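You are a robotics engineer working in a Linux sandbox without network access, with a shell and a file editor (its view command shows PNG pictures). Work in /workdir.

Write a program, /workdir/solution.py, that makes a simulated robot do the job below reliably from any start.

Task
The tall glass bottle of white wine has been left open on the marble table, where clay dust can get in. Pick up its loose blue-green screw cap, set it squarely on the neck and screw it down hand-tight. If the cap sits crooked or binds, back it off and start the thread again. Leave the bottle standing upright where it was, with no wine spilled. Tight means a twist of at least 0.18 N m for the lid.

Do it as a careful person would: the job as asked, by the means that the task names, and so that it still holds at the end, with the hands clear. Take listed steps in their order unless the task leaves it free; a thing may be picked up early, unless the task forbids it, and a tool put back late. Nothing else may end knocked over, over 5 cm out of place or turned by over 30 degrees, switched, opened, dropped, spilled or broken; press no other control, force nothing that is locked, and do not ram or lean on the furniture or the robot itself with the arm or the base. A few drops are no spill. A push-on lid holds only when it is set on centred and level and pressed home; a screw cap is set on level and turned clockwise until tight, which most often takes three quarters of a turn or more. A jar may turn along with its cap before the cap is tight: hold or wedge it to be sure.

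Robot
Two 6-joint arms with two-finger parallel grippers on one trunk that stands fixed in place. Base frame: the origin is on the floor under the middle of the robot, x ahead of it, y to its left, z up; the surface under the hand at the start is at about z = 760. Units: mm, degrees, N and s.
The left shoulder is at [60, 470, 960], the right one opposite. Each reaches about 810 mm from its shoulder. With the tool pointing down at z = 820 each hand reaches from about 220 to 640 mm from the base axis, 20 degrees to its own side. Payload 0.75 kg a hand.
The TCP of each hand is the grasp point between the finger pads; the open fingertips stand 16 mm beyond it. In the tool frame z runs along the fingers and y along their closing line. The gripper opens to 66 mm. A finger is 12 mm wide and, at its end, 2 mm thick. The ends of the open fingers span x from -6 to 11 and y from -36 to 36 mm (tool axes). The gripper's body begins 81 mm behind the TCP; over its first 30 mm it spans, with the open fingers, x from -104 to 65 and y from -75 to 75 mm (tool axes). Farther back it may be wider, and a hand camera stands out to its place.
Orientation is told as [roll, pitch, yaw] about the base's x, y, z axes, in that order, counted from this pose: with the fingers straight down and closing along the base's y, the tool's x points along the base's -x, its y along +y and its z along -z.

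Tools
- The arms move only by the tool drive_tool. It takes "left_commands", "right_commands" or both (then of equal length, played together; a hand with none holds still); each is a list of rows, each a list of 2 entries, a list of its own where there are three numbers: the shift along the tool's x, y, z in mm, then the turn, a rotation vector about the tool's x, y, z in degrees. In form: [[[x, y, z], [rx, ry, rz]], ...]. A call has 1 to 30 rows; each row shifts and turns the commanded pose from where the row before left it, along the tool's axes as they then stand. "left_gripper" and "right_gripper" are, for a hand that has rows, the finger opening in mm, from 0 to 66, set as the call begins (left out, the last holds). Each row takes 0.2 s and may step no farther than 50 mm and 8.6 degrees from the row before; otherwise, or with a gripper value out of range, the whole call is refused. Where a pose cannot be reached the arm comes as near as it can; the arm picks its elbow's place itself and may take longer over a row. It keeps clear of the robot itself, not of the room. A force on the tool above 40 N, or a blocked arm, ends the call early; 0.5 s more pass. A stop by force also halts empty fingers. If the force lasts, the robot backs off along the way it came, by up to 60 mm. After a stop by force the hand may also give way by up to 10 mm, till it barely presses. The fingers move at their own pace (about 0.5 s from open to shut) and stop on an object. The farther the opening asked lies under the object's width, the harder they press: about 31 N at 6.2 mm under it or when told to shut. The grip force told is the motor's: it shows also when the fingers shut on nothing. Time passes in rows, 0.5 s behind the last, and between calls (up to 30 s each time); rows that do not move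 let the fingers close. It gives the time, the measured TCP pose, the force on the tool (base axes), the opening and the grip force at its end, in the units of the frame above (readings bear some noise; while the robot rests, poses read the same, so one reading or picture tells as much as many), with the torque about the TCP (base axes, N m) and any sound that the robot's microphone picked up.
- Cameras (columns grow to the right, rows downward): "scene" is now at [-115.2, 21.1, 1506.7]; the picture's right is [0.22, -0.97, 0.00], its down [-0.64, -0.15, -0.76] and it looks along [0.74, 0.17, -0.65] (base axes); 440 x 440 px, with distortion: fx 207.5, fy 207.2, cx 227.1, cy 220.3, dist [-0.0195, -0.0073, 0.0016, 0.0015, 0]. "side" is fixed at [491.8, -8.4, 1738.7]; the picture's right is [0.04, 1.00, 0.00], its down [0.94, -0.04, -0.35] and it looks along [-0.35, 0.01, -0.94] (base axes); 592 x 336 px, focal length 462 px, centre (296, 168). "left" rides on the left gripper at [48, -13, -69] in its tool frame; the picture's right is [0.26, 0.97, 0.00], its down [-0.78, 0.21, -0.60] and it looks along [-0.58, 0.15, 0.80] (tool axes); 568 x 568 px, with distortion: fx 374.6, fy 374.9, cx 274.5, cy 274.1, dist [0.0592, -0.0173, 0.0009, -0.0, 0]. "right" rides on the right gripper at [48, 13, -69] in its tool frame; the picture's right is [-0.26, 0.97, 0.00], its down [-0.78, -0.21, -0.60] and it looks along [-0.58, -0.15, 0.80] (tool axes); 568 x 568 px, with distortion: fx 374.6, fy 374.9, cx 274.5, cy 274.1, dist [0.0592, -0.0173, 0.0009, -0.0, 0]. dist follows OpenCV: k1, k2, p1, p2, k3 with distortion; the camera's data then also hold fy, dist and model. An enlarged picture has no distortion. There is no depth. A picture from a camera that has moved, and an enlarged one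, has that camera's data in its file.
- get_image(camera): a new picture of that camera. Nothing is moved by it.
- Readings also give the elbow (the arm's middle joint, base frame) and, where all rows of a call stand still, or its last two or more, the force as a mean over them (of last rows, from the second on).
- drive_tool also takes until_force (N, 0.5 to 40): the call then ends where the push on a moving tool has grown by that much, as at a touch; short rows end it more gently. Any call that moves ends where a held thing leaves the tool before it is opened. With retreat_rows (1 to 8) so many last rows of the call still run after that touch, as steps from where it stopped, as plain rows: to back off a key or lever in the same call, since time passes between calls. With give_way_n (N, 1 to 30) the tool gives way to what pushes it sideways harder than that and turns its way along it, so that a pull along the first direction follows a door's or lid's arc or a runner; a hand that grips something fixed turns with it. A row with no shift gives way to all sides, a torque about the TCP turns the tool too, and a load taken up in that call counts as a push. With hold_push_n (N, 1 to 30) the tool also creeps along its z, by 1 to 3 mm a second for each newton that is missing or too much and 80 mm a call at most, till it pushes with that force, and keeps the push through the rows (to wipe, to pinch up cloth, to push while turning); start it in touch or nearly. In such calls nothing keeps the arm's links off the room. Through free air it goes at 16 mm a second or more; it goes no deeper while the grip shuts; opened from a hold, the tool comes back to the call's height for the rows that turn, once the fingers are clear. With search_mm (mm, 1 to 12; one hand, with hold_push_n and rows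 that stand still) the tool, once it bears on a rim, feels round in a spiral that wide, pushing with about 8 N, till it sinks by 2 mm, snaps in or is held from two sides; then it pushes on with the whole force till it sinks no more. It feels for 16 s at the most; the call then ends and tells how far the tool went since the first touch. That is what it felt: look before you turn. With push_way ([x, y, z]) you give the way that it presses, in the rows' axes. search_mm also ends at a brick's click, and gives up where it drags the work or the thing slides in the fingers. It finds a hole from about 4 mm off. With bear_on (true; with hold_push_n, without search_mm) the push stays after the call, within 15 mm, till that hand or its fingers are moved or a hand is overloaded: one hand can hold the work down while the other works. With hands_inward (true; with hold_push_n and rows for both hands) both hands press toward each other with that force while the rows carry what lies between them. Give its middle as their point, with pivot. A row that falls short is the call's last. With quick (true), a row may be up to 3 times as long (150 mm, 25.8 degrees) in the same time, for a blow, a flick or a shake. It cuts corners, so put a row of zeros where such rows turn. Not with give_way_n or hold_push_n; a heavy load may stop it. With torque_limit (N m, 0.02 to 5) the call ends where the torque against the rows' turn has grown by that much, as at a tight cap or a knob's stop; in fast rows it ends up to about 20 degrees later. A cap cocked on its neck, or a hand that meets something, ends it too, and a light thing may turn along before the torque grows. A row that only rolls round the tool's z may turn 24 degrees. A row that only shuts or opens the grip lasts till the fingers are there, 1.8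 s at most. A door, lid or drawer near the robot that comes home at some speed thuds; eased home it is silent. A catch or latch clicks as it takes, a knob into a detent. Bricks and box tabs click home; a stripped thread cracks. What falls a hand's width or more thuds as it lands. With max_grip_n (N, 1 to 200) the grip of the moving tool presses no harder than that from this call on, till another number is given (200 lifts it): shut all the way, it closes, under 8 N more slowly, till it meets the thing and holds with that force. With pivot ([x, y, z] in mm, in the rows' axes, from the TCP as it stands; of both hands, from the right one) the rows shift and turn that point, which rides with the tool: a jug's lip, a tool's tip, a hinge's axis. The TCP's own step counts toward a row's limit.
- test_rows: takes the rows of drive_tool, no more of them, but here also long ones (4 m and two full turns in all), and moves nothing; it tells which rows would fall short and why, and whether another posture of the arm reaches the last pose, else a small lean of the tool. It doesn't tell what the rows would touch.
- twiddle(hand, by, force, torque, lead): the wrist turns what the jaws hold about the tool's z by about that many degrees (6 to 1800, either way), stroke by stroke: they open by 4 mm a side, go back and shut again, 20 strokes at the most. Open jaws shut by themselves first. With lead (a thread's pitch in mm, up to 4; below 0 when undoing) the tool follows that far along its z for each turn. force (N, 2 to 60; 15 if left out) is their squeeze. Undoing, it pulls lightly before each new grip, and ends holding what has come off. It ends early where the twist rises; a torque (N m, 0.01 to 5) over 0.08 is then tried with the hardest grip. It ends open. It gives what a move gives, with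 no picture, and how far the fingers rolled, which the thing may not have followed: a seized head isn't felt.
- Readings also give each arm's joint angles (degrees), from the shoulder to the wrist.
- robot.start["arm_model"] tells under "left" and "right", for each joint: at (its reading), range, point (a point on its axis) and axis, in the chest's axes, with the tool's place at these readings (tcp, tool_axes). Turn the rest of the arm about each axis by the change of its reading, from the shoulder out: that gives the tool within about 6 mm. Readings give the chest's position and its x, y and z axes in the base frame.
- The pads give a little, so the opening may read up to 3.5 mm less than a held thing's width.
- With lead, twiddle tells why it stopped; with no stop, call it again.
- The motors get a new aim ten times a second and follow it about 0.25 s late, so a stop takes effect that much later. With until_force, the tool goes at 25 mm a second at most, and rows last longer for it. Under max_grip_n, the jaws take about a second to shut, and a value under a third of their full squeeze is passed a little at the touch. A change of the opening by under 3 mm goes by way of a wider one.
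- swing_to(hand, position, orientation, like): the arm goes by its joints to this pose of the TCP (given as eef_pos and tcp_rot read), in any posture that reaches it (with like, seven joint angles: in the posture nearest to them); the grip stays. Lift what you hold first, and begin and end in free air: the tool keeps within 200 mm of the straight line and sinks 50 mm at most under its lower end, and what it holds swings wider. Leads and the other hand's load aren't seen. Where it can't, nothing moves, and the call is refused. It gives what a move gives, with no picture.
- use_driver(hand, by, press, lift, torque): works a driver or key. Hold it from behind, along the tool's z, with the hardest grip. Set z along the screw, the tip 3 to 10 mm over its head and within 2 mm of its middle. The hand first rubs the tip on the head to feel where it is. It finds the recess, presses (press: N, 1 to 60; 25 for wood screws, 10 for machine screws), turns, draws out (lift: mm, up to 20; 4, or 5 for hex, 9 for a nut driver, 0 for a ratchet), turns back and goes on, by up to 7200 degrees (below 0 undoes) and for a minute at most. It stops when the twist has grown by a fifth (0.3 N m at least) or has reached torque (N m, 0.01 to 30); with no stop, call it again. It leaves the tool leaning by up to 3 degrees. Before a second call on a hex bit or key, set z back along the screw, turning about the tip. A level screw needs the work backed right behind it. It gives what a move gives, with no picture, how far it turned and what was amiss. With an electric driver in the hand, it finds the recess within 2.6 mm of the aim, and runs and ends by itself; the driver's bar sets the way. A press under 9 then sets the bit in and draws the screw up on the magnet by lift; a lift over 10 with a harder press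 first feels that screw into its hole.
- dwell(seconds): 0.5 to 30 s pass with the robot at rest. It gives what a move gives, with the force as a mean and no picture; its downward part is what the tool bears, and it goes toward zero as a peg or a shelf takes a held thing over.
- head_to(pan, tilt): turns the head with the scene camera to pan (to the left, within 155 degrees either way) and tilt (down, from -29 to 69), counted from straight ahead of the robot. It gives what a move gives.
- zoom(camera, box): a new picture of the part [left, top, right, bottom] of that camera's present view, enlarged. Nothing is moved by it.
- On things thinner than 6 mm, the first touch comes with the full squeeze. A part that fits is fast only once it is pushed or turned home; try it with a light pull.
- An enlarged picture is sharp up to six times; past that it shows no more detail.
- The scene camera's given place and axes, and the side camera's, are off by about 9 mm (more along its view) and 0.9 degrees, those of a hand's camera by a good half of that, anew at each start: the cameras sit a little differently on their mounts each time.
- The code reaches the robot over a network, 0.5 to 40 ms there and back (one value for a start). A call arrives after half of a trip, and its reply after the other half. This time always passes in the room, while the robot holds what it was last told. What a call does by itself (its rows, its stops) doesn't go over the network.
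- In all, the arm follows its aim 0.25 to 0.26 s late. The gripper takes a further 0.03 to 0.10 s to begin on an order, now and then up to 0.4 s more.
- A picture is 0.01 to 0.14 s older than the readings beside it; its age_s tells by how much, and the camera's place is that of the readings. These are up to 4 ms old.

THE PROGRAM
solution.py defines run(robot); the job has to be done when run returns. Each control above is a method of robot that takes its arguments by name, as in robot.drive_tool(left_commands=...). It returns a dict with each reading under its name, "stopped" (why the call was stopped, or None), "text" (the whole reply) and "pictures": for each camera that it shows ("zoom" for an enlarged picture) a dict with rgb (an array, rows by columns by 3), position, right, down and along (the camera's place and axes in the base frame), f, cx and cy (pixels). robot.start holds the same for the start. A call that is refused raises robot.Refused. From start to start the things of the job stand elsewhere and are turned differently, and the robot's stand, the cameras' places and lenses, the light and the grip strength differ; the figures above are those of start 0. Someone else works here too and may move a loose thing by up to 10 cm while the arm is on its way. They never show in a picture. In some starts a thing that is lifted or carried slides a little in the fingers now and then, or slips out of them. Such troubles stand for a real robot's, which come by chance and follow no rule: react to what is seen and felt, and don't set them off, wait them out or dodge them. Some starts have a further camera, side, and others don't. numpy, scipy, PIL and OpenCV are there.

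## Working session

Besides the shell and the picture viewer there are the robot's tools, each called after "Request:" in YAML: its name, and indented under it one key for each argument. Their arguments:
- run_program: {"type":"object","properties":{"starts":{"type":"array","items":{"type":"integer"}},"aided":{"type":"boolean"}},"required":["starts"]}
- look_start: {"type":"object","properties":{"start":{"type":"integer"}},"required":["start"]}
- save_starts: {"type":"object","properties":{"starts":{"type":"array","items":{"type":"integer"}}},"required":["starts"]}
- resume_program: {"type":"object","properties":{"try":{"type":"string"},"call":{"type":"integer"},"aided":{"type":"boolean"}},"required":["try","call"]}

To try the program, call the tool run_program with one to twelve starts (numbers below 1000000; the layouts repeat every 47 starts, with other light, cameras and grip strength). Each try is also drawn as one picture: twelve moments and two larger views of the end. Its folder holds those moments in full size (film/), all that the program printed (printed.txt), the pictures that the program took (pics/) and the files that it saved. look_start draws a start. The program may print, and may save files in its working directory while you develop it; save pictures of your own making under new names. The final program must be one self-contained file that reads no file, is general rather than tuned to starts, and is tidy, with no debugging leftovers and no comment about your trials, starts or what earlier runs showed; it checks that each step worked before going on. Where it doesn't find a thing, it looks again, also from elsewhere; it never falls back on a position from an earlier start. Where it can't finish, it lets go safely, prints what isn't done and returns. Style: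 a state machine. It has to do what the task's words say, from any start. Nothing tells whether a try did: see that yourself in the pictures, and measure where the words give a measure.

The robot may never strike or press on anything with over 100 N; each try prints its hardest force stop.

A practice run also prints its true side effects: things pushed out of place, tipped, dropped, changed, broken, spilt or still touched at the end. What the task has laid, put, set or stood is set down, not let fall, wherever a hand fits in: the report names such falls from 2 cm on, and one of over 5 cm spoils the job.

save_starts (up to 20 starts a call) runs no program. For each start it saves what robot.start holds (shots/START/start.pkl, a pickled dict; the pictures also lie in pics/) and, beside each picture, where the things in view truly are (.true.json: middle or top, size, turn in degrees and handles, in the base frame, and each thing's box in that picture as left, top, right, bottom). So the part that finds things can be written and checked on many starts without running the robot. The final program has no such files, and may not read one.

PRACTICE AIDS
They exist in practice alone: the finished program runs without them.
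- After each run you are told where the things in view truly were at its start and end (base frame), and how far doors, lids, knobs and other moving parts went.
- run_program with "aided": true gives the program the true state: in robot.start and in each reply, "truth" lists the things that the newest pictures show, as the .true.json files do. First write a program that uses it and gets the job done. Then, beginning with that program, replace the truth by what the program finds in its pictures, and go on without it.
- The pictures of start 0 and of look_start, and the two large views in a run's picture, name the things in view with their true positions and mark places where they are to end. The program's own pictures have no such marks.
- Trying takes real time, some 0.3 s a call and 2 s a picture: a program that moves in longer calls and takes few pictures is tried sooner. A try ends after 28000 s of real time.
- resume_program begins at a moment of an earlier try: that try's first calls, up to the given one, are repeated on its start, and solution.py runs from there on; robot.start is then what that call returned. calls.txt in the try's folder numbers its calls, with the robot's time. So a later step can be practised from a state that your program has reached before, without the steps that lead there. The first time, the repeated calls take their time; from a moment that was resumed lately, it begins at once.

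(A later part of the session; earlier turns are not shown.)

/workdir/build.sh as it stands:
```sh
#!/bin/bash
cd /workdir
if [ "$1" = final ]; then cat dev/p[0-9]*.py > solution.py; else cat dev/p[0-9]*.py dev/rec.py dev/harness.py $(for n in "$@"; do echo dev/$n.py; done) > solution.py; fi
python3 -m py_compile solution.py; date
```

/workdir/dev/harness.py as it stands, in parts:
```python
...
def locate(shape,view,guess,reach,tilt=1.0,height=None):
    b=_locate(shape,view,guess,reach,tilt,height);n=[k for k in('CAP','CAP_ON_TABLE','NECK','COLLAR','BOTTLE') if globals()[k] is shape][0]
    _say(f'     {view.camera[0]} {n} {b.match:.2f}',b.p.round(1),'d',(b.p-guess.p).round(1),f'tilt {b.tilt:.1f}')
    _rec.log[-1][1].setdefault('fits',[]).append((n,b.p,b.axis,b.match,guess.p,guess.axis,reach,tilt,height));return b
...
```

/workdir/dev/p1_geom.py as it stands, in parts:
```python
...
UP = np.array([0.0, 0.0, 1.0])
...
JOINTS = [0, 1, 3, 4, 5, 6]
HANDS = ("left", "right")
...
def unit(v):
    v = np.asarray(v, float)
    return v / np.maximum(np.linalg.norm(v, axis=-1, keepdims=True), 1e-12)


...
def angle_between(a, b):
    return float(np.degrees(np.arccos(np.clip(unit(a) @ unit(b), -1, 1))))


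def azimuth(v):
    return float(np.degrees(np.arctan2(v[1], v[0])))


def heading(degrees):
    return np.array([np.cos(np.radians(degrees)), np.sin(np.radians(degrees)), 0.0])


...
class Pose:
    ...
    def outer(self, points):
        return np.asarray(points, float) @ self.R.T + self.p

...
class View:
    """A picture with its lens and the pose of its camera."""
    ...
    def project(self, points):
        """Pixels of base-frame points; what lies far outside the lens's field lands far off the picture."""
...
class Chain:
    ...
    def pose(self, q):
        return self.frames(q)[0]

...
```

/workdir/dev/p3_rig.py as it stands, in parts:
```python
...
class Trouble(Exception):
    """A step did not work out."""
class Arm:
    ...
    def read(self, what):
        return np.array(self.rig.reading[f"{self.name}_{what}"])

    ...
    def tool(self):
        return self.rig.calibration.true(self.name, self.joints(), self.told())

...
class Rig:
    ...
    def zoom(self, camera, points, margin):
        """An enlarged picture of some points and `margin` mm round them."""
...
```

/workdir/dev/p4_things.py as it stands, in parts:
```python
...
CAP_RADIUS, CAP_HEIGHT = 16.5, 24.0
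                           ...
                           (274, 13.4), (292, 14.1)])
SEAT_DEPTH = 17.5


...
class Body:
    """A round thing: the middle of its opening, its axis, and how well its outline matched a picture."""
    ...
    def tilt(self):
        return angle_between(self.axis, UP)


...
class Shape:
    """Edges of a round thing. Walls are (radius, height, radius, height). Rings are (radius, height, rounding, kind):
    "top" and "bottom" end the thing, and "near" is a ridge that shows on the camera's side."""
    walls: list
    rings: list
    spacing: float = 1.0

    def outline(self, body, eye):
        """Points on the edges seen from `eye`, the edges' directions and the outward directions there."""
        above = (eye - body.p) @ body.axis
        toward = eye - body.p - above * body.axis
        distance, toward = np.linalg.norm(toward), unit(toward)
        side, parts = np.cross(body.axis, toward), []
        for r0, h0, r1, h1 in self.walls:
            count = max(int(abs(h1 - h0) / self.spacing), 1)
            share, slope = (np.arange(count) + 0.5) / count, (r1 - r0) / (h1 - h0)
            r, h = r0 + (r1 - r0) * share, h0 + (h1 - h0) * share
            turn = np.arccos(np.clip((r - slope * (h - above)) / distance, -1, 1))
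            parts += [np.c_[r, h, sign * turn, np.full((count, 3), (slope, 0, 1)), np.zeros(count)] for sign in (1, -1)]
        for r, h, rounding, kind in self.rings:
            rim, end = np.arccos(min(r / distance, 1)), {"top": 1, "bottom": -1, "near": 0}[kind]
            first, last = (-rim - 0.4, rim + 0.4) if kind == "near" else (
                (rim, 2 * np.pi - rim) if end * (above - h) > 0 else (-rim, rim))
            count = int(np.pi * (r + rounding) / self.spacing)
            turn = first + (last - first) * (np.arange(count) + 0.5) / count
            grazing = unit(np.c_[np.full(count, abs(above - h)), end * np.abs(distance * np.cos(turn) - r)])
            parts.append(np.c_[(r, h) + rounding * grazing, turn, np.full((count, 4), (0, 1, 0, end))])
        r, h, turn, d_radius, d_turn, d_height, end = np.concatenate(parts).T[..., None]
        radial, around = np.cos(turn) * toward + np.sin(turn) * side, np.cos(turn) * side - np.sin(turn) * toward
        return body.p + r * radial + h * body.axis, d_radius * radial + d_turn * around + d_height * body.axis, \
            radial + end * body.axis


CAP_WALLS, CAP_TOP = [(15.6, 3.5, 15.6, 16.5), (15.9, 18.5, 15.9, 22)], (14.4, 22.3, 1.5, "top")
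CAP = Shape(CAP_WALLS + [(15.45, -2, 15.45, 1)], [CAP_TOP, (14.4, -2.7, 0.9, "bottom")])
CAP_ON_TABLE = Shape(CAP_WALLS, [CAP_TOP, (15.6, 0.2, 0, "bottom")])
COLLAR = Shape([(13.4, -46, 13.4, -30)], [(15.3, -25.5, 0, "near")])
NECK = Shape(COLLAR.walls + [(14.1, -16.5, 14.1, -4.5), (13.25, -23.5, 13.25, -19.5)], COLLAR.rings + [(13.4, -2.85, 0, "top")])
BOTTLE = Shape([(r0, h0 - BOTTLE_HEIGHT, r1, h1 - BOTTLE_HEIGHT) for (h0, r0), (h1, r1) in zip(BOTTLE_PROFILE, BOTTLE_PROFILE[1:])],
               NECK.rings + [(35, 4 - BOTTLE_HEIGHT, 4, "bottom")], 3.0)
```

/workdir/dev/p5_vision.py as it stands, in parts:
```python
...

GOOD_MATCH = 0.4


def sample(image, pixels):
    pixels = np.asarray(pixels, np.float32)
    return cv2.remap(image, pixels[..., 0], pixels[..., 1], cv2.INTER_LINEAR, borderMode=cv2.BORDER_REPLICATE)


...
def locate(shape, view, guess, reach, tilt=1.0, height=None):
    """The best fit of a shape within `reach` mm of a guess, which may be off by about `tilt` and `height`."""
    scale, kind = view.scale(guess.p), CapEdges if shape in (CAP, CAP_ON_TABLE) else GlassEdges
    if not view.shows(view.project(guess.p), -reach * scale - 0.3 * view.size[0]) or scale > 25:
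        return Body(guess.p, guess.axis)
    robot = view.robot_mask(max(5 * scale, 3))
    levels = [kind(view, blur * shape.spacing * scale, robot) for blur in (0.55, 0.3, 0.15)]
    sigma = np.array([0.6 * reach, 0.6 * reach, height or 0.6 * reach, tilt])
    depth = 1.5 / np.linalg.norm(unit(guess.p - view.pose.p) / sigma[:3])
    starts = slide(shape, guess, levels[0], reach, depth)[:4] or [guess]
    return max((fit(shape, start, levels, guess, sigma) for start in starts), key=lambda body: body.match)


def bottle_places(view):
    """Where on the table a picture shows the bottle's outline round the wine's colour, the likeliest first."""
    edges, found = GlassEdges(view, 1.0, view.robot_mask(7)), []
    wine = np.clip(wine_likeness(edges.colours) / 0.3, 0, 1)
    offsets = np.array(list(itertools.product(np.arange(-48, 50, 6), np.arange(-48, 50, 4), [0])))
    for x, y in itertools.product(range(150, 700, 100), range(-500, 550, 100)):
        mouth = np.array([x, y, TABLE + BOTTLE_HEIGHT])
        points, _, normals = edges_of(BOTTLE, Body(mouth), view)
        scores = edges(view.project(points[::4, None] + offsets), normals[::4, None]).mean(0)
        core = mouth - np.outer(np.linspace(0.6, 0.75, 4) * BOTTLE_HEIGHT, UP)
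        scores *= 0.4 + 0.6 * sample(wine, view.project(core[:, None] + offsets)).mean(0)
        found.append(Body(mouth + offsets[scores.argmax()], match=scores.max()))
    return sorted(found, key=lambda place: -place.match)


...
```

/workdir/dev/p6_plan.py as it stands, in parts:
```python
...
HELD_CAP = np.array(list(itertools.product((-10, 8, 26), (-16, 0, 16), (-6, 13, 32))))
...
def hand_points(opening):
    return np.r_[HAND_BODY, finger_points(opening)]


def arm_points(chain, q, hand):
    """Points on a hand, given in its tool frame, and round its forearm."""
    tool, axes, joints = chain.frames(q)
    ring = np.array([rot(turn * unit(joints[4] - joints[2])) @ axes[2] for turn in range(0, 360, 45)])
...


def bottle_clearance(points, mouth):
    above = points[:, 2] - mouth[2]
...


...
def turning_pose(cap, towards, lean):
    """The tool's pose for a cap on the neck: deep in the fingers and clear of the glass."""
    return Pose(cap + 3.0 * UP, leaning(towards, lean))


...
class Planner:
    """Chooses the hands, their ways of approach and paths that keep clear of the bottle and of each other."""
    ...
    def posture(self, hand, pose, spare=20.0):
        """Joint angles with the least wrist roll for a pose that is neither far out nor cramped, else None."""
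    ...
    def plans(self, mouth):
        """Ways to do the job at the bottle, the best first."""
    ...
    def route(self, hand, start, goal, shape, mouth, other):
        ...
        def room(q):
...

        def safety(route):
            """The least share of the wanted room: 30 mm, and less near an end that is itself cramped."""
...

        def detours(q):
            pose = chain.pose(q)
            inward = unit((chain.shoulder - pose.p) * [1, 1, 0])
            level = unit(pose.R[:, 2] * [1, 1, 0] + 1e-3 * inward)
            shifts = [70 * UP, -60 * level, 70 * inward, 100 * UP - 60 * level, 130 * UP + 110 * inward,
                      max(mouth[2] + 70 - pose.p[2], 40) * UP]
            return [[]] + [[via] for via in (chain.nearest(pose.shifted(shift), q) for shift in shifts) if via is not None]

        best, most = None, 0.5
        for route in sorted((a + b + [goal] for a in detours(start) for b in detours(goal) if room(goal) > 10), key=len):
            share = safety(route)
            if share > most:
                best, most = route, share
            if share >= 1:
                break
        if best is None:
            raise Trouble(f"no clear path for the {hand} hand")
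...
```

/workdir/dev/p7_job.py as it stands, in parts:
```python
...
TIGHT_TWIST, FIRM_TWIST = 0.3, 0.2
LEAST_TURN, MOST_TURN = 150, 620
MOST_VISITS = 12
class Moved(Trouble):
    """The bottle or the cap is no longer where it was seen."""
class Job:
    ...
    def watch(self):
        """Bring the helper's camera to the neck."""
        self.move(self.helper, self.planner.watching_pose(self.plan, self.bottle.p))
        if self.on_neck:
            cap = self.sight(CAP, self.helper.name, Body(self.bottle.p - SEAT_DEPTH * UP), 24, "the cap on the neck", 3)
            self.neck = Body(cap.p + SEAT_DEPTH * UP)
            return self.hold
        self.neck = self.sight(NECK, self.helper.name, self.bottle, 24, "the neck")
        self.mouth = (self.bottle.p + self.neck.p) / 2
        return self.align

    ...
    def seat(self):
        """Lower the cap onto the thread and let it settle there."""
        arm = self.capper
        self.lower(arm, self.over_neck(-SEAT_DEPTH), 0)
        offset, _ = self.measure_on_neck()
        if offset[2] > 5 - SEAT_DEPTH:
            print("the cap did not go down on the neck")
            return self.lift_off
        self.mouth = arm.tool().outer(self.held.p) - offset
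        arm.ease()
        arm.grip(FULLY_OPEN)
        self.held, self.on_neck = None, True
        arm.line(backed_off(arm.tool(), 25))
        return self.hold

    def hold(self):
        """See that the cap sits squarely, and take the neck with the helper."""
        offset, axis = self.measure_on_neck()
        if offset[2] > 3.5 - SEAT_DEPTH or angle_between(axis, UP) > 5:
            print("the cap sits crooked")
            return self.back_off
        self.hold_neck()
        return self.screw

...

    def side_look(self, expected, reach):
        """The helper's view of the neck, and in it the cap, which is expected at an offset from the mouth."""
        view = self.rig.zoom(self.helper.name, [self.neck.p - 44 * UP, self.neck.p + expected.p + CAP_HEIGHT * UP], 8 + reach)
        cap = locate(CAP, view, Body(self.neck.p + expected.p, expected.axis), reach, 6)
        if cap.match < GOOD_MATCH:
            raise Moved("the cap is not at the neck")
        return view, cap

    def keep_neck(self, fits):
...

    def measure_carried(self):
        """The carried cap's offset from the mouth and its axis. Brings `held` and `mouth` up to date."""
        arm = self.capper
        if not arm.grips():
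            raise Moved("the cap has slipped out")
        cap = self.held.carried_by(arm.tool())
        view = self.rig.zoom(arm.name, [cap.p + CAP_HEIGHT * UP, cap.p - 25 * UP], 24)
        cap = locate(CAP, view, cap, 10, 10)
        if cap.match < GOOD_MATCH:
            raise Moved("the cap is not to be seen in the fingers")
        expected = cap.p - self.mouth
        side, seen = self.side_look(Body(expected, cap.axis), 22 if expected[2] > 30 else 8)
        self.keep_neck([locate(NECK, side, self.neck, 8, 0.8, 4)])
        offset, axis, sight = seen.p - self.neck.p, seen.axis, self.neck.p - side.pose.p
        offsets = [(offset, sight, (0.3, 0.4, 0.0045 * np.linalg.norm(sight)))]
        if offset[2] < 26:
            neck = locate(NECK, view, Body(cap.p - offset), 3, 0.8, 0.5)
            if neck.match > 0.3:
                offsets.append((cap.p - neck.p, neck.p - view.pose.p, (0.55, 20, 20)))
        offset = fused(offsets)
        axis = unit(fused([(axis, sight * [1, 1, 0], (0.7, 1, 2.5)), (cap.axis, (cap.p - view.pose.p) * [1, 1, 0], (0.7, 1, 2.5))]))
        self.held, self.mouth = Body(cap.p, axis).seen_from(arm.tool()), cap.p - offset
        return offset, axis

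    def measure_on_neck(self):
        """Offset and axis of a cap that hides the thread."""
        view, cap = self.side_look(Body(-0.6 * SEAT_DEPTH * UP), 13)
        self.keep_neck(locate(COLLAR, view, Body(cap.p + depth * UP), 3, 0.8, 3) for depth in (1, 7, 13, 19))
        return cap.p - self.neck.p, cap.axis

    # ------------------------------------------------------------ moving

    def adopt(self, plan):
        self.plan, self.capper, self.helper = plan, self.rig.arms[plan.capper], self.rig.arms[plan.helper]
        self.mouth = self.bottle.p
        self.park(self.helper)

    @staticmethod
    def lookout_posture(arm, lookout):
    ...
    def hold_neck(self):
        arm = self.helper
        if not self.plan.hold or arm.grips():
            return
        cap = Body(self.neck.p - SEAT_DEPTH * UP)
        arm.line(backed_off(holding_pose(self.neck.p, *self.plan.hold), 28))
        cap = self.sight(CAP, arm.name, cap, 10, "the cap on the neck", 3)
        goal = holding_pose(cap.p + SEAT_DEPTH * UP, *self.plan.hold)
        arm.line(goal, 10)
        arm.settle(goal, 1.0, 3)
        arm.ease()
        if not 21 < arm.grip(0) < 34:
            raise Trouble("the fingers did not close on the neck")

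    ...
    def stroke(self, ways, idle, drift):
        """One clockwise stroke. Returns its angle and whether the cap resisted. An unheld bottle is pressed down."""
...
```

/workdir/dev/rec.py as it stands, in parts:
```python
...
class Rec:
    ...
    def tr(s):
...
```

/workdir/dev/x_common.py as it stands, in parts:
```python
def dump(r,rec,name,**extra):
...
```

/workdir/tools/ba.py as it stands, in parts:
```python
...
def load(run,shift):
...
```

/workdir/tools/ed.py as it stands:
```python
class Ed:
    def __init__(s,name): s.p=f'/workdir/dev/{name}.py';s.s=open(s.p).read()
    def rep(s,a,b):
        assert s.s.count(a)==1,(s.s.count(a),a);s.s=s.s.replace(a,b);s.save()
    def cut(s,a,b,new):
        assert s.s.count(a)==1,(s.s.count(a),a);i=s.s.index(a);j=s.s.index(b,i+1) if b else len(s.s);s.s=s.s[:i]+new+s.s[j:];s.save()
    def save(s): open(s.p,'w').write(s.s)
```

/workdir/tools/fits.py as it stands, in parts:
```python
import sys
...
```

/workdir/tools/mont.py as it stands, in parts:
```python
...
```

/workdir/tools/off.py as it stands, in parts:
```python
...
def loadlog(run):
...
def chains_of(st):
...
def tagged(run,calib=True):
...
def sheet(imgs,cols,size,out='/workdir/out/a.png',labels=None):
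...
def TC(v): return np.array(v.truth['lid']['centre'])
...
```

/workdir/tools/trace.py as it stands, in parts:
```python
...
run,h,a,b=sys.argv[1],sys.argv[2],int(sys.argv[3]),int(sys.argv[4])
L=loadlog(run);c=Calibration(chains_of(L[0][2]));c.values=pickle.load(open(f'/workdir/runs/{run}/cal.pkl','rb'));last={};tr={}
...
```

```bash
cd /workdir && python3 tools/fits.py 026_start121 87 115 && cp out/a.png out/b.png && python3 tools/fits.py 026_start146 100 305 && python3 -c "
import cv2,numpy as np
a=cv2.imread('/workdir/out/b.png');b=cv2.imread('/workdir/out/a.png');cv2.imwrite('/workdir/out/a.png',cv2.resize(np.vstack([a,b]),None,fx=.8,fy=.8,interpolation=cv2.INTER_AREA))"; grep -E "^\[(115|305)\]" runs/026_start146/diag.txt | head -3; python3 tools/trace.py 026_start121 left 100 121 | cut -c1-135 | tail -9
```

```text
[305]      r CAP 0.39 [ 234.2  344.5 1038.2] d [ 1.6  0.6 -5.8] tilt 1.0
[305]   !! measure_on_neck Moved('the cap is not at the neck')
[305]   !! seat Moved('the cap is not at the neck')
110 drive t79.4 [ 391.   176.7 1068.5] az -75.5 lean 38.2 F [4.4, -0.2, 6.6] w 31.7 q [ 29.2  -1.6  98.9  34.   57.3 -58.2] C [394.0, 1
111 drive t80.1 [ 391.   176.2 1068.5] az -75.7 lean 38.4 F [9.8, -4.6, 12.1] w 31.6 q [ 29.2  -1.6  99.1  34.4  57.2 -58.5] C [394.0, 
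112 drive t80.8 [ 390.8  175.3 1068.6] az -75.7 lean 38.7 F [8.1, -1.5, 15.1] w 31.6 q [ 29.2  -1.7  99.2  34.8  56.9 -58.8] C [394.0, 
113 drive t81.6 [ 390.7  174.5 1068.6] az -75.6 lean 39.0 F [9.9, -2.5, 15.6] w 31.6 q [ 29.3  -1.7  99.4  34.9  56.6 -58.9] C [394.0, 
114 drive t82.5 [ 391.3  174.7 1068. ] az -75.5 lean 39.5 F [6.6, -1.5, 17.3] w 31.6 q [ 29.1  -1.8  99.7  35.6  56.2 -59.5] C [394.0, 
116 drive t85.5 [ 393.   175.7 1130.1] az -74.9 lean 39.0 F [-12.0, 5.7, -8.8] w 31.6 q [ 29.   -1.9  87.8  31.7  66.5 -52.5] C [397.0,
117 drive t87.6 [ 393.5  175.6 1130.9] az -75.0 lean 39.0 F [-11.0, 5.0, -6.7] w 31.6 q [ 29.   -1.9  87.6  31.7  66.6 -52.5] C [397.0,
118 swing t89.4 [ 393.6  175.6 1131.1] az -74.9 lean 39.0 F [-7.6, 3.7, -5.2] w 31.6 q [ 29.   -1.8  87.6  31.7  66.6 -52.5] C [398.0, 
119 drive t92.0 [ 406.6  314.9 1134.9] az -29.6 lean 40.0 F [11.5, -4.4, 7.5] w 31.6 q [ 20.4 -19.6 105.1   9.4  54.3   9.5] C [409.0, 
```

View /workdir/out/a.png

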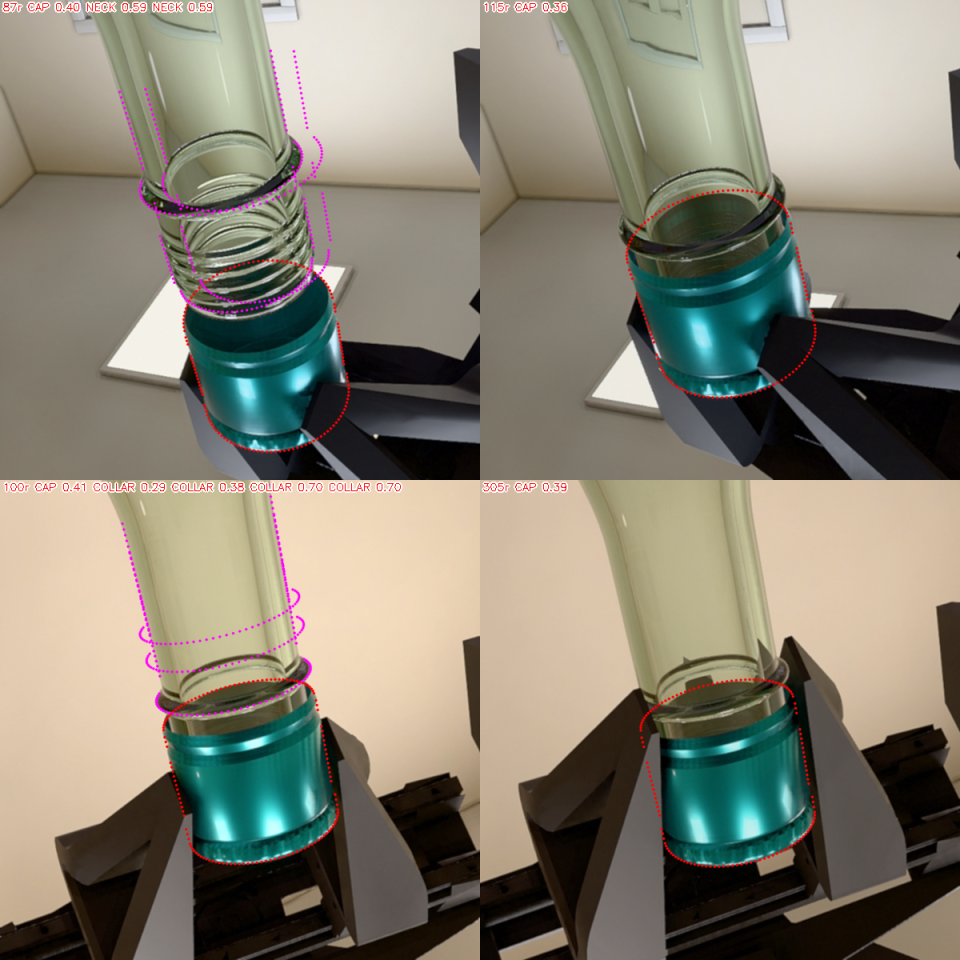

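```bash
cd /workdir && for d in runs/02[56]_*; do echo -n "${d#runs/} "; awk '/\] (SEAT|HOLD|INSPECT)/{s=substr($2,1,1)} /measure_on_neck \[/{gsub(/\[|\]/," ");printf "%s%s ",s,$5}' $d/diag.txt; echo; done | grep " S"; python3 tools/trace.py 026_start146 left 118 133 | awk '{print $1,$4,$5,$6,$7,$8,$9,$10,$11,$12,$13,$14,$15,$16,$17,$18}' | cut -c1-100; cat > /tmp/c.py <<'EOF'
exec(open('/workdir/tools/off.py').read())
run='026_start146';L=loadlog(run);ch=chains_of(L[0][2]);P=Planner(ch);last={}
for n,a,d in L[:311]: last.update(d)
q={h:np.array(last[h+'_joint angles'])[JOINTS] for h in HANDS};m=np.array([236,348,1056.])
pl=P.plans(m)[0];print(pl,q)
g=P.posture('left',turning_pose(m+57*UP,pl.stroke[1],45),3);print(g)
shape=np.r_[hand_points(31),HELD_CAP]
for qq in np.linspace(q['left'],g,8):
    pts=arm_points(ch['left'],qq,shape);print(ch['left'].pose(qq).p.round(),round(bottle_clearance(pts[:len(shape)],m)),round(bottle_clearance(pts[len(shape):],m)))
EOF
python3 /tmp/c.py; grep PLAN runs/026_start146/diag.txt | head -4
```

```text
025_start111 S-15.59 H-17.06 I-20.13 
025_start112 S-15.72 H-16.83 I-20.55 
025_start113 S-0.77 S-15.65 H-17.31 I-20.16 
025_start114 S-16.77 H-16.17 I-20.27 
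025_start115 S-16.32 H-16.49 I-20.18 
025_start116 S0.14 S-17.15 H-16.68 I-20.29 
025_start120 S-17.12 H-17.22 I-20.24 
026_start117 S-15.8 H-17.72 I-19.93 
026_start118 S-14.77 H-16.68 I-20.2 
026_start119 S-16.16 H-17.56 I-20.39 
026_start121 S-0.87 S2.11 S1.92 S-14.05 H-14.38 I-18.34 S-17.04 H-17.45 I-19.32 
026_start122 S-15.82 H-17.01 I-19.33 
026_start123 S-0.16 S-16.36 H-16.96 I-20.44 
026_start124 S-16.32 H-17.57 I-19.18 
026_start125 S-16.4 H-17.11 I-20.19 
026_start126 S-16.19 H-16.13 I-20.18 
026_start127 S-16.87 H-16.2 I-20.1 
026_start128 S-17.48 H-17.19 I-18.78 
026_start146 S-16.42 H-16.52 I-16.52 S-16.72 H-16.3 I-16.63 
118 [ 239.2 349. 1051.3] az -67.8 lean 44.8 F [7.8, 3.7, 5.0] w 49.7 q
119 [ 238.8 347.2 1052.2] az -67.7 lean 45.2 F [8.1, 4.3, 6.9] w 49.7 q
121 [ 238.6 347.2 1051.9] az -67.7 lean 45.1 F [-1.2, 0.2, -1.6] w 49.7 q
122 [ 238.7 347.5 1051.8] az -67.6 lean 45.0 F [-0.7, -0.2, 0.7] w 31.4 q
123 [ 240.2 344.3 1042.6] az -73.8 lean 46.8 F [-9.3, -2.6, 4.8] w 29.6 q
124 [ 240.2 344.3 1042.8] az -73.9 lean 46.8 F [0.0, -0.9, -1.0] w 29.6 q
125 [ 240.1 344.7 1042.5] az -73.8 lean 46.7 F [-0.9, -0.8, -1.8] w 50.3 q
126 [ 236.6 347.8 1051.1] az -73.8 lean 44.6 F [1.5, -0.5, -9.0] w 50.3 q
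127 [ 238.4 347.9 1052.1] az -68.3 lean 44.6 F [7.5, 0.9, 7.3] w 50.3 q
129 [ 238.3 347.9 1051.9] az -68.3 lean 44.6 F [2.8, -1.9, -1.8] w 50.3 q
130 [ 238.4 348.2 1051.8] az -68.2 lean 44.5 F [-0.2, -2.8, 0.2] w 31.9 q
131 [ 240.1 344.6 1043.2] az -73.4 lean 46.7 F [-10.4, -2.0, 6.4] w 31.7 q
132 [ 239.8 344.7 1041.7] az -81.1 lean 46.4 F [-8.9, -5.2, 6.0] w 29.4 q
133 [ 239.8 344.4 1041.9] az -81.2 lean 46.4 F [2.5, 4.3, -0.8] w 29.4 q
Plan(capper='left', helper='right', lean=45, stroke=(np.float64(-69.73573845769435), np.float64(-119.73573845769435)), hold=None, merit=np.float64(-8.0)) {'left': array([ 22.3, -20.2, 105.4,   5.3,  53.6,  10.4]), 'right': array([ 20.4, -20.6, 105.8,   7.2,  56.8,  17. ])}
[  -0.12  -21.37  112.1    40.71  110.04 -112.67]
[ 408.  311. 1138.] 111 184
[ 387.  323. 1117.] 90 183
[ 363.  332. 1102.] 78 183
[ 337.  338. 1093.] 63 183
[ 310.  341. 1091.] 36 184
[ 284.  343. 1094.] 10 185
[ 259.  345. 1103.] 7 185
[ 236.  348. 1116.] 19 186
[28]    PLAN left 45 [ -68. -118.] None -8
[45]    PLAN left 45 [ -68. -118.] None -8
[311]    PLAN left 45 [ -74. -124.] None -9
[314]    PLAN left 45 [ -74. -124.] None -16
```

```bash
cd /workdir && ls -d runs/*start99 runs/*start52 2>/dev/null; cat > /tmp/c.py <<'EOF'
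exec(open('/workdir/tools/off.py').read())
import sys
for run in sys.argv[1:]:
    L=loadlog(run);last={};tr={};o=[]
    for k,(n,a,d) in enumerate(L):
        last.update(d)
        for t in d.get('truth') or []: tr[t['name']]=t
        if n=='drive_tool' and last['left_gripper_width']<35 and tr['lid']['centre'][2]<1052 and tr['lid']['centre'][2]>1040:
            o.append(f"{k} z{last['left_eef_pos'][2]:.0f} Fz{last['left_contact_force'][2]:.0f} T{last['left_torque'][2]:.2f} w{last['left_gripper_width']} c{tr['lid']['yaw']:.0f} b{tr['white wine bottle']['yaw']:.0f}")
    print(run,last['left_gripper_force'],max(d.get('left_gripper_force',0) for n,a,d in L));print(' | '.join(o[-34:]))
EOF
python3 /tmp/c.py 023_start99
```

```text
runs/023_start99
023_start99 32.7 32.9
```

```bash
cd /workdir && ls runs | grep -v "^02[456]" | tr '\n' ' '; echo; tail -5 runs/023_start99/printed.txt | cut -c1-200; grep -l "242" runs/0[01]*/printed.txt runs/02[0-3]*/printed.txt 2>/dev/null | head -20; ls dev
```

```text
004_start0 005_start0 005_start8 006_start0 007_start0 008_start0 009_start0 010_start0 011_start0 012_start0 013_start0 014_start0 015_start0 016_start0 017_start0 018_start0 019_start0 020_start100 021_start101 021_start102 021_start95 021_start96 021_start97 021_start98 022_start96 022_start98 023_start103 023_start104 023_start105 023_start106 023_start107 023_start108 023_start109 023_start99 
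                                             ~~~~^^^^^^^^^^^^
  File "solution.py", line 695, in room
    count = int(np.abs(b - a).max() / 4) + 3
                       ~~^~~
TypeError: unsupported operand type(s) for -: 'NoneType' and 'NoneType'
runs/005_start8/printed.txt
runs/010_start0/printed.txt
runs/021_start101/printed.txt
runs/021_start102/printed.txt
c1.py
c2.py
e1.py
e10.py
e11.py
e12.py
e13.py
e2.py
e3.py
e4.py
e5.py
e6.py
e7.py
e8.py
e9.py
f1.py
harness.py
lib0.py
p1_geom.py
p2_calib.py
p3_rig.py
p4_things.py
p5_vision.py
p6_plan.py
p7_job.py
rec.py
x_common.py
```

```bash
cd /workdir && python3 - <<'EOF'
exec(open('/workdir/tools/ed.py').read())
e=Ed('p4_things')
e.rep('''    "top" and "bottom" end the thing, and "near" is a ridge that shows on the camera's side."""''','''    "top" and "bottom" end the thing, a "ridge" shows on the camera's side, and so does a "lip" that ends it below."""''')
e.rep('''{"top": 1, "bottom": -1, "near": 0}[kind]
            first, last = (-rim - 0.4, rim + 0.4) if kind == "near" else (
                (rim, 2 * np.pi - rim) if end * (above - h) > 0 else (-rim, rim))
''','''{"top": 1, "bottom": -1, "ridge": 0, "lip": -9}[kind]
            first, last = {"ridge": (-rim - 0.4, rim + 0.4), "lip": (0.3 - rim, rim - 0.3)}.get(
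                kind, (rim, 2 * np.pi - rim) if end * (above - h) > 0 else (-rim, rim))
''')
e.rep('''0, "near")''','''0, "ridge")''')
e.rep('''CAP_ON_TABLE = Shape''','''CAP_ON_NECK = Shape(CAP.walls, [CAP_TOP, (15.0, -3.6, 0, "lip")])
CAP_ON_TABLE = Shape''')
e=Ed('p5_vision')
e.rep("CapEdges if shape in (CAP, CAP_ON_TABLE) else GlassEdges","GlassEdges if shape in (BOTTLE, NECK, COLLAR) else CapEdges")
EOF
cat > /tmp/c.py <<'EOF'
exec(open('/workdir/tools/off.py').read())
import os
S=[]
for run in sorted(os.listdir('runs')):
    if not run.startswith(('025','026')): continue
    L,V,c=tagged(run);state=None;st={}
    for k,(n,a,d) in enumerate(L): st[k]=state;state=a.get('before',state)
    for v in V:
        F=L[v.k][1].get('fits',[])
        if [f for f in F if f[0]=='COLLAR'] and F[0][0]=='CAP': S.append((run,st[v.k],v,F[0],TC(v)[2]))
pickle.dump([(r,s,v.camera,v.rgb,v.K,v.dist,v.pose.p,v.pose.R,f,z) for r,s,v,f,z in S],open('/tmp/onneck.pkl','wb'));print(len(S))
EOF
python3 /tmp/c.py; cat > /tmp/d.py <<'EOF'
exec(open('/workdir/tools/off.py').read())
D=pickle.load(open('/tmp/onneck.pkl','rb'))
def mk(d):
    v=View.__new__(View);v.camera,v.rgb,v.K,v.dist=d[2:6];v.pose=Pose(d[6],d[7]);v.f=v.K[0,0];v.size=np.array(v.rgb.shape[1::-1]);return v
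for name,sh in (('old',CAP),('lip',CAP_ON_NECK),('lip-4',Shape(CAP.walls,[CAP_TOP,(15.0,-4.2,0,'lip')])),('lip-3',Shape(CAP.walls,[CAP_TOP,(15.0,-3.0,0,'lip')]))):
    R={}
    for d in D:
        v=mk(d);f=d[8];cap=locate(sh,v,Body(f[4],f[5]),13,6)
        key=d[1][:4]+('rim' if d[9]>1060 else '')
        neck=locate(COLLAR,v,Body(cap.p+(1 if d[9]>1060 else 18.5)*UP),3,.8,3)
        R.setdefault(key,[]).append((*(cap.p-neck.p),cap.tilt,cap.match,neck.match)) if '146' not in d[0] else None
    for k,r in R.items(): r=np.array(r);print(name,k,len(r),'z %.2f sd %.2f [%.1f %.1f]'%(r[:,2].mean(),r[:,2].std(),r[:,2].min(),r[:,2].max()),'xy %.2f'%np.sqrt((r[:,:2]**2).sum(1).mean()),'tilt %.1f max %.1f'%(r[:,3].mean(),r[:,3].max()),'cap %.2f min %.2f'%(r[:,4].mean(),r[:,4].min()),'neck min %.2f'%r[:,5].min())
EOF
python3 /tmp/d.py
```

```text
69
old seat 19 z -17.02 sd 1.94 [-21.5 -14.1] xy 1.05 tilt 1.9 max 3.9 cap 0.46 min 0.42 neck min 0.46
old hold 19 z -17.68 sd 1.94 [-22.0 -14.4] xy 1.12 tilt 1.3 max 3.4 cap 0.49 min 0.45 neck min 0.43
old insp 19 z -20.01 sd 0.78 [-22.0 -18.3] xy 1.14 tilt 1.7 max 2.9 cap 0.52 min 0.46 neck min 0.52
old seatrim 6 z 0.40 sd 1.20 [-0.9 2.1] xy 1.94 tilt 2.2 max 6.5 cap 0.48 min 0.42 neck min 0.62
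lip seat 19 z -17.61 sd 1.40 [-22.4 -14.2] xy 1.08 tilt 1.5 max 3.4 cap 0.62 min 0.54 neck min 0.48
lip hold 19 z -17.95 sd 1.84 [-22.2 -14.9] xy 0.92 tilt 1.4 max 2.2 cap 0.63 min 0.56 neck min 0.43
lip insp 19 z -20.25 sd 0.73 [-22.3 -18.5] xy 1.04 tilt 1.9 max 3.6 cap 0.65 min 0.59 neck min 0.52
lip seatrim 6 z 0.35 sd 1.42 [-1.1 2.5] xy 1.85 tilt 3.3 max 7.2 cap 0.57 min 0.51 neck min 0.62
lip-4 seat 19 z -17.45 sd 1.35 [-22.1 -14.3] xy 1.03 tilt 0.5 max 1.9 cap 0.62 min 0.55 neck min 0.48
lip-4 hold 19 z -17.98 sd 1.78 [-22.1 -15.1] xy 1.00 tilt 0.5 max 1.3 cap 0.63 min 0.57 neck min 0.43
lip-4 insp 19 z -20.28 sd 0.65 [-22.3 -18.9] xy 0.97 tilt 0.8 max 3.0 cap 0.65 min 0.60 neck min 0.52
lip-4 seatrim 6 z 0.47 sd 1.40 [-1.0 2.5] xy 1.90 tilt 2.5 max 5.8 cap 0.58 min 0.51 neck min 0.63
lip-3 seat 19 z -17.81 sd 1.45 [-22.6 -14.2] xy 1.14 tilt 2.9 max 4.9 cap 0.60 min 0.52 neck min 0.48
lip-3 hold 19 z -17.74 sd 1.57 [-22.2 -14.7] xy 0.84 tilt 2.9 max 3.9 cap 0.62 min 0.54 neck min 0.42
lip-3 insp 19 z -20.04 sd 0.66 [-20.9 -18.3] xy 1.13 tilt 3.8 max 5.4 cap 0.64 min 0.57 neck min 0.51
lip-3 seatrim 6 z 0.14 sd 1.51 [-1.5 2.4] xy 1.91 tilt 4.6 max 8.6 cap 0.57 min 0.49 neck min 0.62
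```

```bash
cd /workdir && sed -i 's/(15.0, -3.6, 0, "lip")/(15.0, -4.2, 0, "lip")/' dev/p4_things.py && cat > /tmp/d.py <<'EOF'
exec(open('/workdir/tools/off.py').read())
D=pickle.load(open('/tmp/onneck.pkl','rb'))
def mk(d):
    v=View.__new__(View);v.camera,v.rgb,v.K,v.dist=d[2:6];v.pose=Pose(d[6],d[7]);v.f=v.K[0,0];v.size=np.array(v.rgb.shape[1::-1]);return v
ims=[];labs=[]
for d in D[::3]:
    v=mk(d);f=d[8];cap=locate(CAP_ON_NECK,v,Body(f[4],f[5]),13,6)
    if d[9]>1060: continue
    t=unit((v.pose.p-cap.p)*[1,1,0]);s=np.cross(UP,t);a,z=np.meshgrid(np.radians(np.linspace(-100,100,110)),np.linspace(2,-16,180))
    P=cap.p+15.3*(np.cos(a)[...,None]*t+np.sin(a)[...,None]*s)+z[...,None]*UP
    ims.append(sample(v.rgb,v.project(P)));labs.append(d[0][-3:]+d[1][0])
sheet(ims,11,(120,180),labels=labs)
EOF
python3 /tmp/d.py
```

```text
(no output)
```

View /workdir/out/a.png

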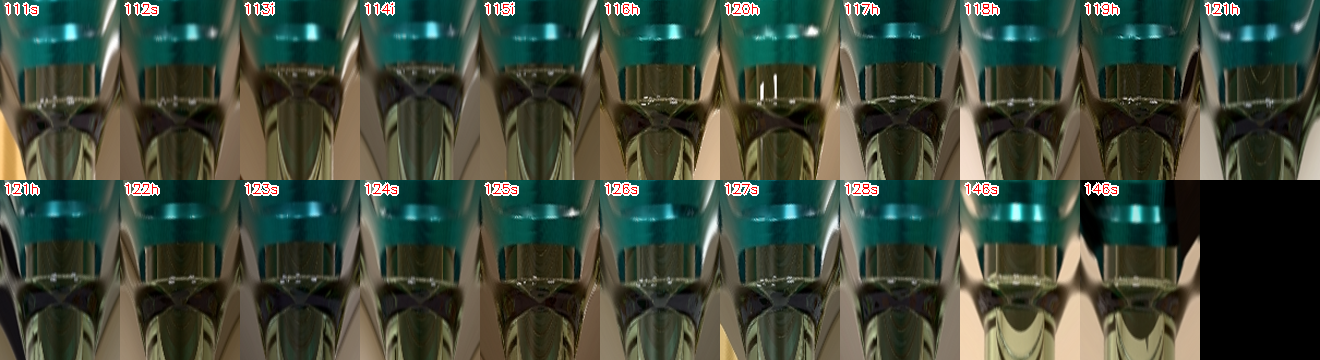

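```bash
cd /workdir && cat > /tmp/d.py <<'EOF'
exec(open('/workdir/tools/off.py').read())
D=pickle.load(open('/tmp/onneck.pkl','rb'))
def mk(d):
    v=View.__new__(View);v.camera,v.rgb,v.K,v.dist=d[2:6];v.pose=Pose(d[6],d[7]);v.f=v.K[0,0];v.size=np.array(v.rgb.shape[1::-1]);return v
def band(cap,view,lo,hi,span):
    t=azimuth(view.pose.p-cap.p);ring=np.array([15.2*heading(t+a) for a in np.linspace(-span,span,41)])
    depths=np.arange(-8,31,0.2);P=cap.p+ring+(depths[:,None,None]-27.3)*UP
    col=sample(cv2.GaussianBlur(view.rgb.astype(np.float32),(0,0),1),view.project(P))
    prof=np.log(col[...,1]+10).mean(1)
    sm=ndimage.uniform_filter1d(prof,lo);c=np.minimum(np.roll(sm,hi),np.roll(sm,-hi))-sm;c[:20]=c[-20:]=0
    return depths[c.argmax()],c.max()
C=[]
for d in D:
    v=mk(d);f=d[8];C.append((d,v,locate(CAP_ON_NECK,v,Body(f[4],f[5]),13,6)))
for par in ((9,12,60),(9,12,85),(11,14,75),(7,10,75)):
    R={}
    for d,v,cap in C: R.setdefault(d[1][:4]+('rim' if d[9]>1060 else '')+('F' if '146' in d[0] else ''),[]).append(band(cap,v,*par))
    print(par,*[f"| {k} {len(r)} {np.mean(r,0)[0]:.2f} sd {np.std(r,0)[0]:.2f} [{np.min(r,0)[0]:.1f} {np.max(r,0)[0]:.1f}] c {np.min(r,0)[1]:.2f}" for k,r in R.items()])
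EOF
python3 /tmp/d.py
```

```text
(9, 12, 60) | seat 19 17.11 sd 0.25 [16.4 17.4] c 0.52 | hold 19 17.14 sd 0.17 [16.8 17.4] c 0.53 | insp 19 20.25 sd 0.13 [20.0 20.4] c 0.50 | seatrim 6 -1.10 sd 1.14 [-3.2 0.0] c 0.58 | seatF 2 17.10 sd 0.10 [17.0 17.2] c 0.66 | holdF 2 17.30 sd 0.10 [17.2 17.4] c 0.66 | inspF 2 17.20 sd 0.00 [17.2 17.2] c 0.64
(9, 12, 85) | seat 19 17.27 sd 0.20 [16.8 17.6] c 0.40 | hold 19 17.31 sd 0.16 [17.0 17.6] c 0.40 | insp 19 20.32 sd 0.10 [20.2 20.4] c 0.44 | seatrim 6 -1.00 sd 1.15 [-3.2 0.2] c 0.41 | seatF 2 17.30 sd 0.10 [17.2 17.4] c 0.64 | holdF 2 17.40 sd 0.00 [17.4 17.4] c 0.65 | inspF 2 17.50 sd 0.10 [17.4 17.6] c 0.64
(11, 14, 75) | seat 19 17.22 sd 0.18 [16.6 17.4] c 0.43 | hold 19 17.25 sd 0.14 [17.0 17.4] c 0.46 | insp 19 20.28 sd 0.10 [20.2 20.4] c 0.52 | seatrim 6 -1.03 sd 1.20 [-3.2 0.2] c 0.50 | seatF 2 17.10 sd 0.10 [17.0 17.2] c 0.59 | holdF 2 17.30 sd 0.10 [17.2 17.4] c 0.59 | inspF 2 17.30 sd 0.10 [17.2 17.4] c 0.59
(7, 10, 75) | seat 19 17.07 sd 0.22 [16.4 17.4] c 0.42 | hold 19 17.12 sd 0.15 [16.8 17.4] c 0.40 | insp 19 20.26 sd 0.11 [20.0 20.4] c 0.41 | seatrim 6 -1.07 sd 1.22 [-3.4 0.2] c 0.47 | seatF 2 17.10 sd 0.10 [17.0 17.2] c 0.66 | holdF 2 17.20 sd 0.00 [17.2 17.2] c 0.66 | inspF 2 17.30 sd 0.10 [17.2 17.4] c 0.66
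```

```bash
cd /workdir && python3 - <<'EOF'
exec(open('/workdir/tools/ed.py').read())
e=Ed('p4_things')
e.cut('COLLAR = Shape','BOTTLE = Shape','''NECK = Shape([(13.4, -46, 13.4, -30), (14.1, -16.5, 14.1, -4.5), (13.25, -23.5, 13.25, -19.5)],
             [(15.3, -25.5, 0, "ridge"), (13.4, -2.85, 0, "top")])
''')
e.rep('''SEAT_DEPTH = 17.5
''','''COLLAR_RADIUS, COLLAR_DEPTH = 15.2, 27.3
SEAT_DEPTH, TIGHT_DEPTH = 17.2, 20.2    # how far the cap covers the neck at the thread's start and at its end
''')
e=Ed('p5_vision')
e.rep("(BOTTLE, NECK, COLLAR)","(BOTTLE, NECK)")
e.rep("GOOD_MATCH = 0.4\n","GOOD_MATCH, FAIR_MATCH = 0.4, 0.27    # for a thing in full view, and for a cap between the fingers\n")
e.rep('''def bottle_places(view):''','''def depth_on_neck(cap, view):
    """How far a cap covers the neck, by the dark band of the bottle's collar under it. None without such a band."""
    toward, depths = azimuth(view.pose.p - cap.p), np.arange(-8, 31, 0.2)
    arc = cap.p + COLLAR_RADIUS * np.array([heading(toward + turn) for turn in np.linspace(-70, 70, 41)])
    green = cv2.GaussianBlur(view.rgb[..., 1].astype(np.float32), (0, 0), 1)
    light = np.log(sample(green, view.project(arc + (depths[:, None, None] - COLLAR_DEPTH) * UP)) + 10).mean(1)
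    light = ndimage.uniform_filter1d(light, 9)
    darker = np.minimum(light[:-24], light[24:]) - light[12:-12]
    return depths[12 + darker.argmax()] if darker.max() > 0.2 else None


def bottle_places(view):''')
e=Ed('p6_plan')
e.cut('''        best, most = None, 0.5''',None,'''        def arches():
            for way in np.random.default_rng(0).normal(0, 1, (300, 7)):
                between = start + (goal - start) * np.clip(0.5 + 0.25 * way[6], 0.1, 0.9)
                via = np.clip(between + 12 * way[:6], chain.limits[:, 0] + 5, chain.limits[:, 1] - 5)
                if chain.pose(via).p[2] > chain.pose(between).p[2] + 20:
                    yield [via, goal]

        if room(goal) < 10:
            raise Trouble(f"no room for the {hand} hand")
        best, most = None, 0.5
        for route in itertools.chain(sorted((a + b + [goal] for a in detours(start) for b in detours(goal)), key=len), arches()):
            share = safety(route)
            if share > most:
                best, most = route, share
            if share >= 1:
                break
        if best is None:
            raise Trouble(f"no clear path for the {hand} hand")
        return best
''')
e=Ed('p7_job')
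e.cut('''    def side_look(''','''    def measure_carried(''','''    def side_look(self, shape, expected, reach):
        """The helper's view of the neck, and in it the cap, which is expected at an offset from the mouth."""
        view = self.rig.zoom(self.helper.name, [self.neck.p - 44 * UP, self.neck.p + expected.p + CAP_HEIGHT * UP], 8 + reach)
        cap = locate(shape, view, Body(self.neck.p + expected.p, expected.axis), reach, 6)
        if cap.match < FAIR_MATCH:
            raise Moved("the cap is not at the neck")
        return view, cap

''')
e.rep('''        side, seen = self.side_look(Body(expected, cap.axis), 22 if expected[2] > 30 else 8)
        self.keep_neck([locate(NECK, side, self.neck, 8, 0.8, 4)])
        offset, axis, sight = seen.p - self.neck.p, seen.axis, self.neck.p - side.pose.p
''','''        side, seen = self.side_look(CAP, Body(expected, cap.axis), 22 if expected[2] > 30 else 8)
        self.neck = locate(NECK, side, self.neck, 8, 0.8, 4)
        if self.neck.match < GOOD_MATCH:
            raise Moved("the neck is not where it was")
        offset, axis, sight = seen.p - self.neck.p, seen.axis, self.neck.p - side.pose.p
''')
e.rep('''        if cap.match < GOOD_MATCH:
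            raise Moved("the cap is not to be seen in the fingers")''','''        if cap.match < FAIR_MATCH:
            raise Moved("the cap is not to be seen in the fingers")''')
e.cut('''    def measure_on_neck(''','''    # ------------------------------------------------------------ moving''','''    def measure_on_neck(self):
        """How far the cap covers the neck, and its tilt."""
        view, cap = self.side_look(CAP_ON_NECK, Body(-0.6 * SEAT_DEPTH * UP), 13)
        depth = depth_on_neck(cap, view)
        if depth is None:
            raise Moved("the neck is not under the cap")
        if depth > SEAT_DEPTH - 3:
            self.neck = Body(cap.p + depth * UP)
        return depth, cap.tilt

''')
e.rep('''        offset, _ = self.measure_on_neck()
        if offset[2] > 5 - SEAT_DEPTH:''','''        depth, _ = self.measure_on_neck()
        if depth < SEAT_DEPTH - 4:''')
e.rep('''arm.tool().outer(self.held.p) - offset
''','''arm.tool().outer(self.held.p) + depth * UP
''')
e.rep('''        offset, axis = self.measure_on_neck()
        if offset[2] > 3.5 - SEAT_DEPTH or angle_between(axis, UP) > 5:''','''        depth, tilt = self.measure_on_neck()
        if depth < SEAT_DEPTH - 1.5 or tilt > 5:''')
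e.rep('''        offset, axis = self.measure_on_neck()
        if offset[2] > -1.2 - SEAT_DEPTH or angle_between(axis, UP) > 4:''','''        depth, tilt = self.measure_on_neck()
        if depth < TIGHT_DEPTH - 0.7 or tilt > 5:''')
e.rep('''cap = self.sight(CAP, self.helper.name, Body(self.bottle.p''','''cap = self.sight(CAP_ON_NECK, self.helper.name, Body(self.bottle.p''')
e.rep('''cap = self.sight(CAP, arm.name, cap, 10, "the cap on the neck", 3)''','''cap = self.sight(CAP_ON_NECK, arm.name, cap, 10, "the cap on the neck", 3)''')
e.rep('''LEAST_TURN, MOST_TURN = 150, 620''','''MOST_TURN = 620''')
EOF
sed -i "s/'CAP','CAP_ON_TABLE','NECK','COLLAR','BOTTLE'/'CAP','CAP_ON_TABLE','CAP_ON_NECK','NECK','BOTTLE'/" dev/harness.py; ./build.sh
for d in runs/02[456]_*; do grep -q stroke $d/diag.txt || continue; echo "${d#runs/02}" $(grep "  stroke" $d/diag.txt | head -7 | tail -3 | sed -E 's/.*stroke [0-9]+ (.)[a-z]+ +(\[[^]]*\]) ([0-9.]+) ([0-9.]+).*B\([^)]*yaw (-?[0-9]+).*yaw (-?[0-9]+).*/\2 w\3 g\4 b\5 c\6/' | sed 's/0\././g;s/  */ /g'); done
```

```text
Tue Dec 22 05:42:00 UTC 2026
4_start110 [.01 .01 .04 .06 .04 .03 .2 ] w31.5 g32.6 b131 c-37 [.26 .31] w3.9 g32.9 b131 c-51 [.1 .34] w31.7 g32.7 b131 c-53
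5_start111 [ .08 -.01 .03 .01 .06 .05 .13] w31.5 g24.3 b99 c-45 [.23 .31] w31.5 g24.0 b98 c-59 [.16 .28 .26] w31.5 g22.3 b94 c-67
5_start112 [.03 .18 .04 .02 .09 .09 .16] w31.3 g33.4 b-20 c-38 [.26 .48] w31.8 g33.1 b-21 c-52 [.26 .53] w31.1 g33.0 b-22 c-57
5_start113 [.05 .03 .09 .03 .01 .11 .21] w31.6 g32.6 b-66 c-38 [.33] w31.8 g33.3 b-66 c-45 [.4] w31.3 g33.2 b-66 c-51
5_start114 [ .05 .1 -.02 .01 .01 .06 .06] w31.6 g33.0 b-120 c-34 [.07 .24 .23 .29] w31.5 g32.5 b-120 c-62 [.45] w31.5 g32.9 b-120 c-68
5_start115 [.04 .03 .07 .02 .02 .1 .17] w31.4 g32.6 b129 c-37 [.26 .34] w31.4 g33.1 b129 c-51 [.36] w31.4 g33.2 b129 c-52
5_start116 [-.01 .02 .07 .06 .02 .12 .16] w31.5 g33.1 b-15 c-48 [.24 .36] w31.4 g32.4 b-15 c-62 [.24 .43] w31.9 g33.3 b-15 c-65
5_start117
5_start118
5_start119
5_start120 [ .04 . .07 -.04 .07 .14 .28] w31.8 g22.7 b-67 c-38 [.27 .32] w31.8 g22.8 b-69 c-52 [.38] w31.6 g22.1 b-69 c-52
5_start121
5_start122
6_start117 [.06 .05 .06 .02 .04 .04 .12] w31.4 g33.1 b43 c-110 [.22 .32] w31.1 g33.0 b43 c-123 [.36] w31.5 g32.7 b42 c-130
6_start118 [. .01 .13 . .07 .1 .15] w31.7 g32.7 b146 c-101 [.21 .25 .36] w31.3 g33.0 b141 c-122 [.33] w32.0 g32.8 b140 c-124
6_start119 [.01 . .08 .02 .06 .07 .12] w31.5 g24.3 b-64 c-47 [.22 .26 .38] w31.9 g24.7 b-69 c-68 [.06 .27 .39] w31.4 g23.0 b-70 c-69
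6_start121 [.05 .05 .04 .05 .07 .03 .06] w31.3 g33.6 b-54 c-115 [.17 .2 .3 ] w31.4 g33.0 b-54 c-137 [.36] w31.3 g33.2 b-55 c-143
6_start122 [ .04 .07 -.01 .04 .07 .02 .14] w31.4 g32.2 b-52 c-130 [.17 .32] w31.3 g32.9 b-52 c-145 [.33] w31.8 g33.0 b-53 c-151
6_start123 [ .07 .02 -.01 -.01 .06 .06 .11] w32.1 g27.4 b73 c-54 [.19 .24 .3 ] w31.5 g26.5 b73 c-68 [.39] w31.3 g27.0 b73 c-73
6_start124 [ .07 .07 -.05 .04 .03 .02 .06] w31.6 g29.4 b12 c-131 [.24 .34] w31.6 g28.4 b12 c-145 [.21 .37] w31.6 g27.8 b12 c-148
6_start125 [ .08 .01 .01 -.04 .07 .18 .02] w31.6 g32.8 b120 c-41 [.17 .19 .27 .28] w31.6 g33.1 b120 c-70 [.54] w31.6 g33.2 b118 c-74
6_start126 [-.03 .02 .04 .02 .09 .03 .05] w31.5 g32.8 b-122 c-63 [-.02 .18 .25 .35] w31.6 g32.5 b-122 c-91 [.34] w31.4 g32.4 b-122 c-97
6_start127 [-.03 .04 -.06 .06 .08 .01 .18] w31.7 g33.0 b-18 c-37 [.16 .32] w31.8 g33.0 b-18 c-51 [.28 .41] w31.4 g33.3 b-19 c-59
6_start128 [.01 .04 .05 .04 .06 .1 .18] w32.1 g32.8 b48 c-148 [.27 .23 .29] w31.4 g33.0 b47 c-159 [.37] w31.3 g32.8 b47 c-165
6_start146 [.02 .02] w29.4 g2.4 b105 c74 [.01] w29.9 g2.2 b105 c81 [.05] w29.0 g2.0 b105 c80
```

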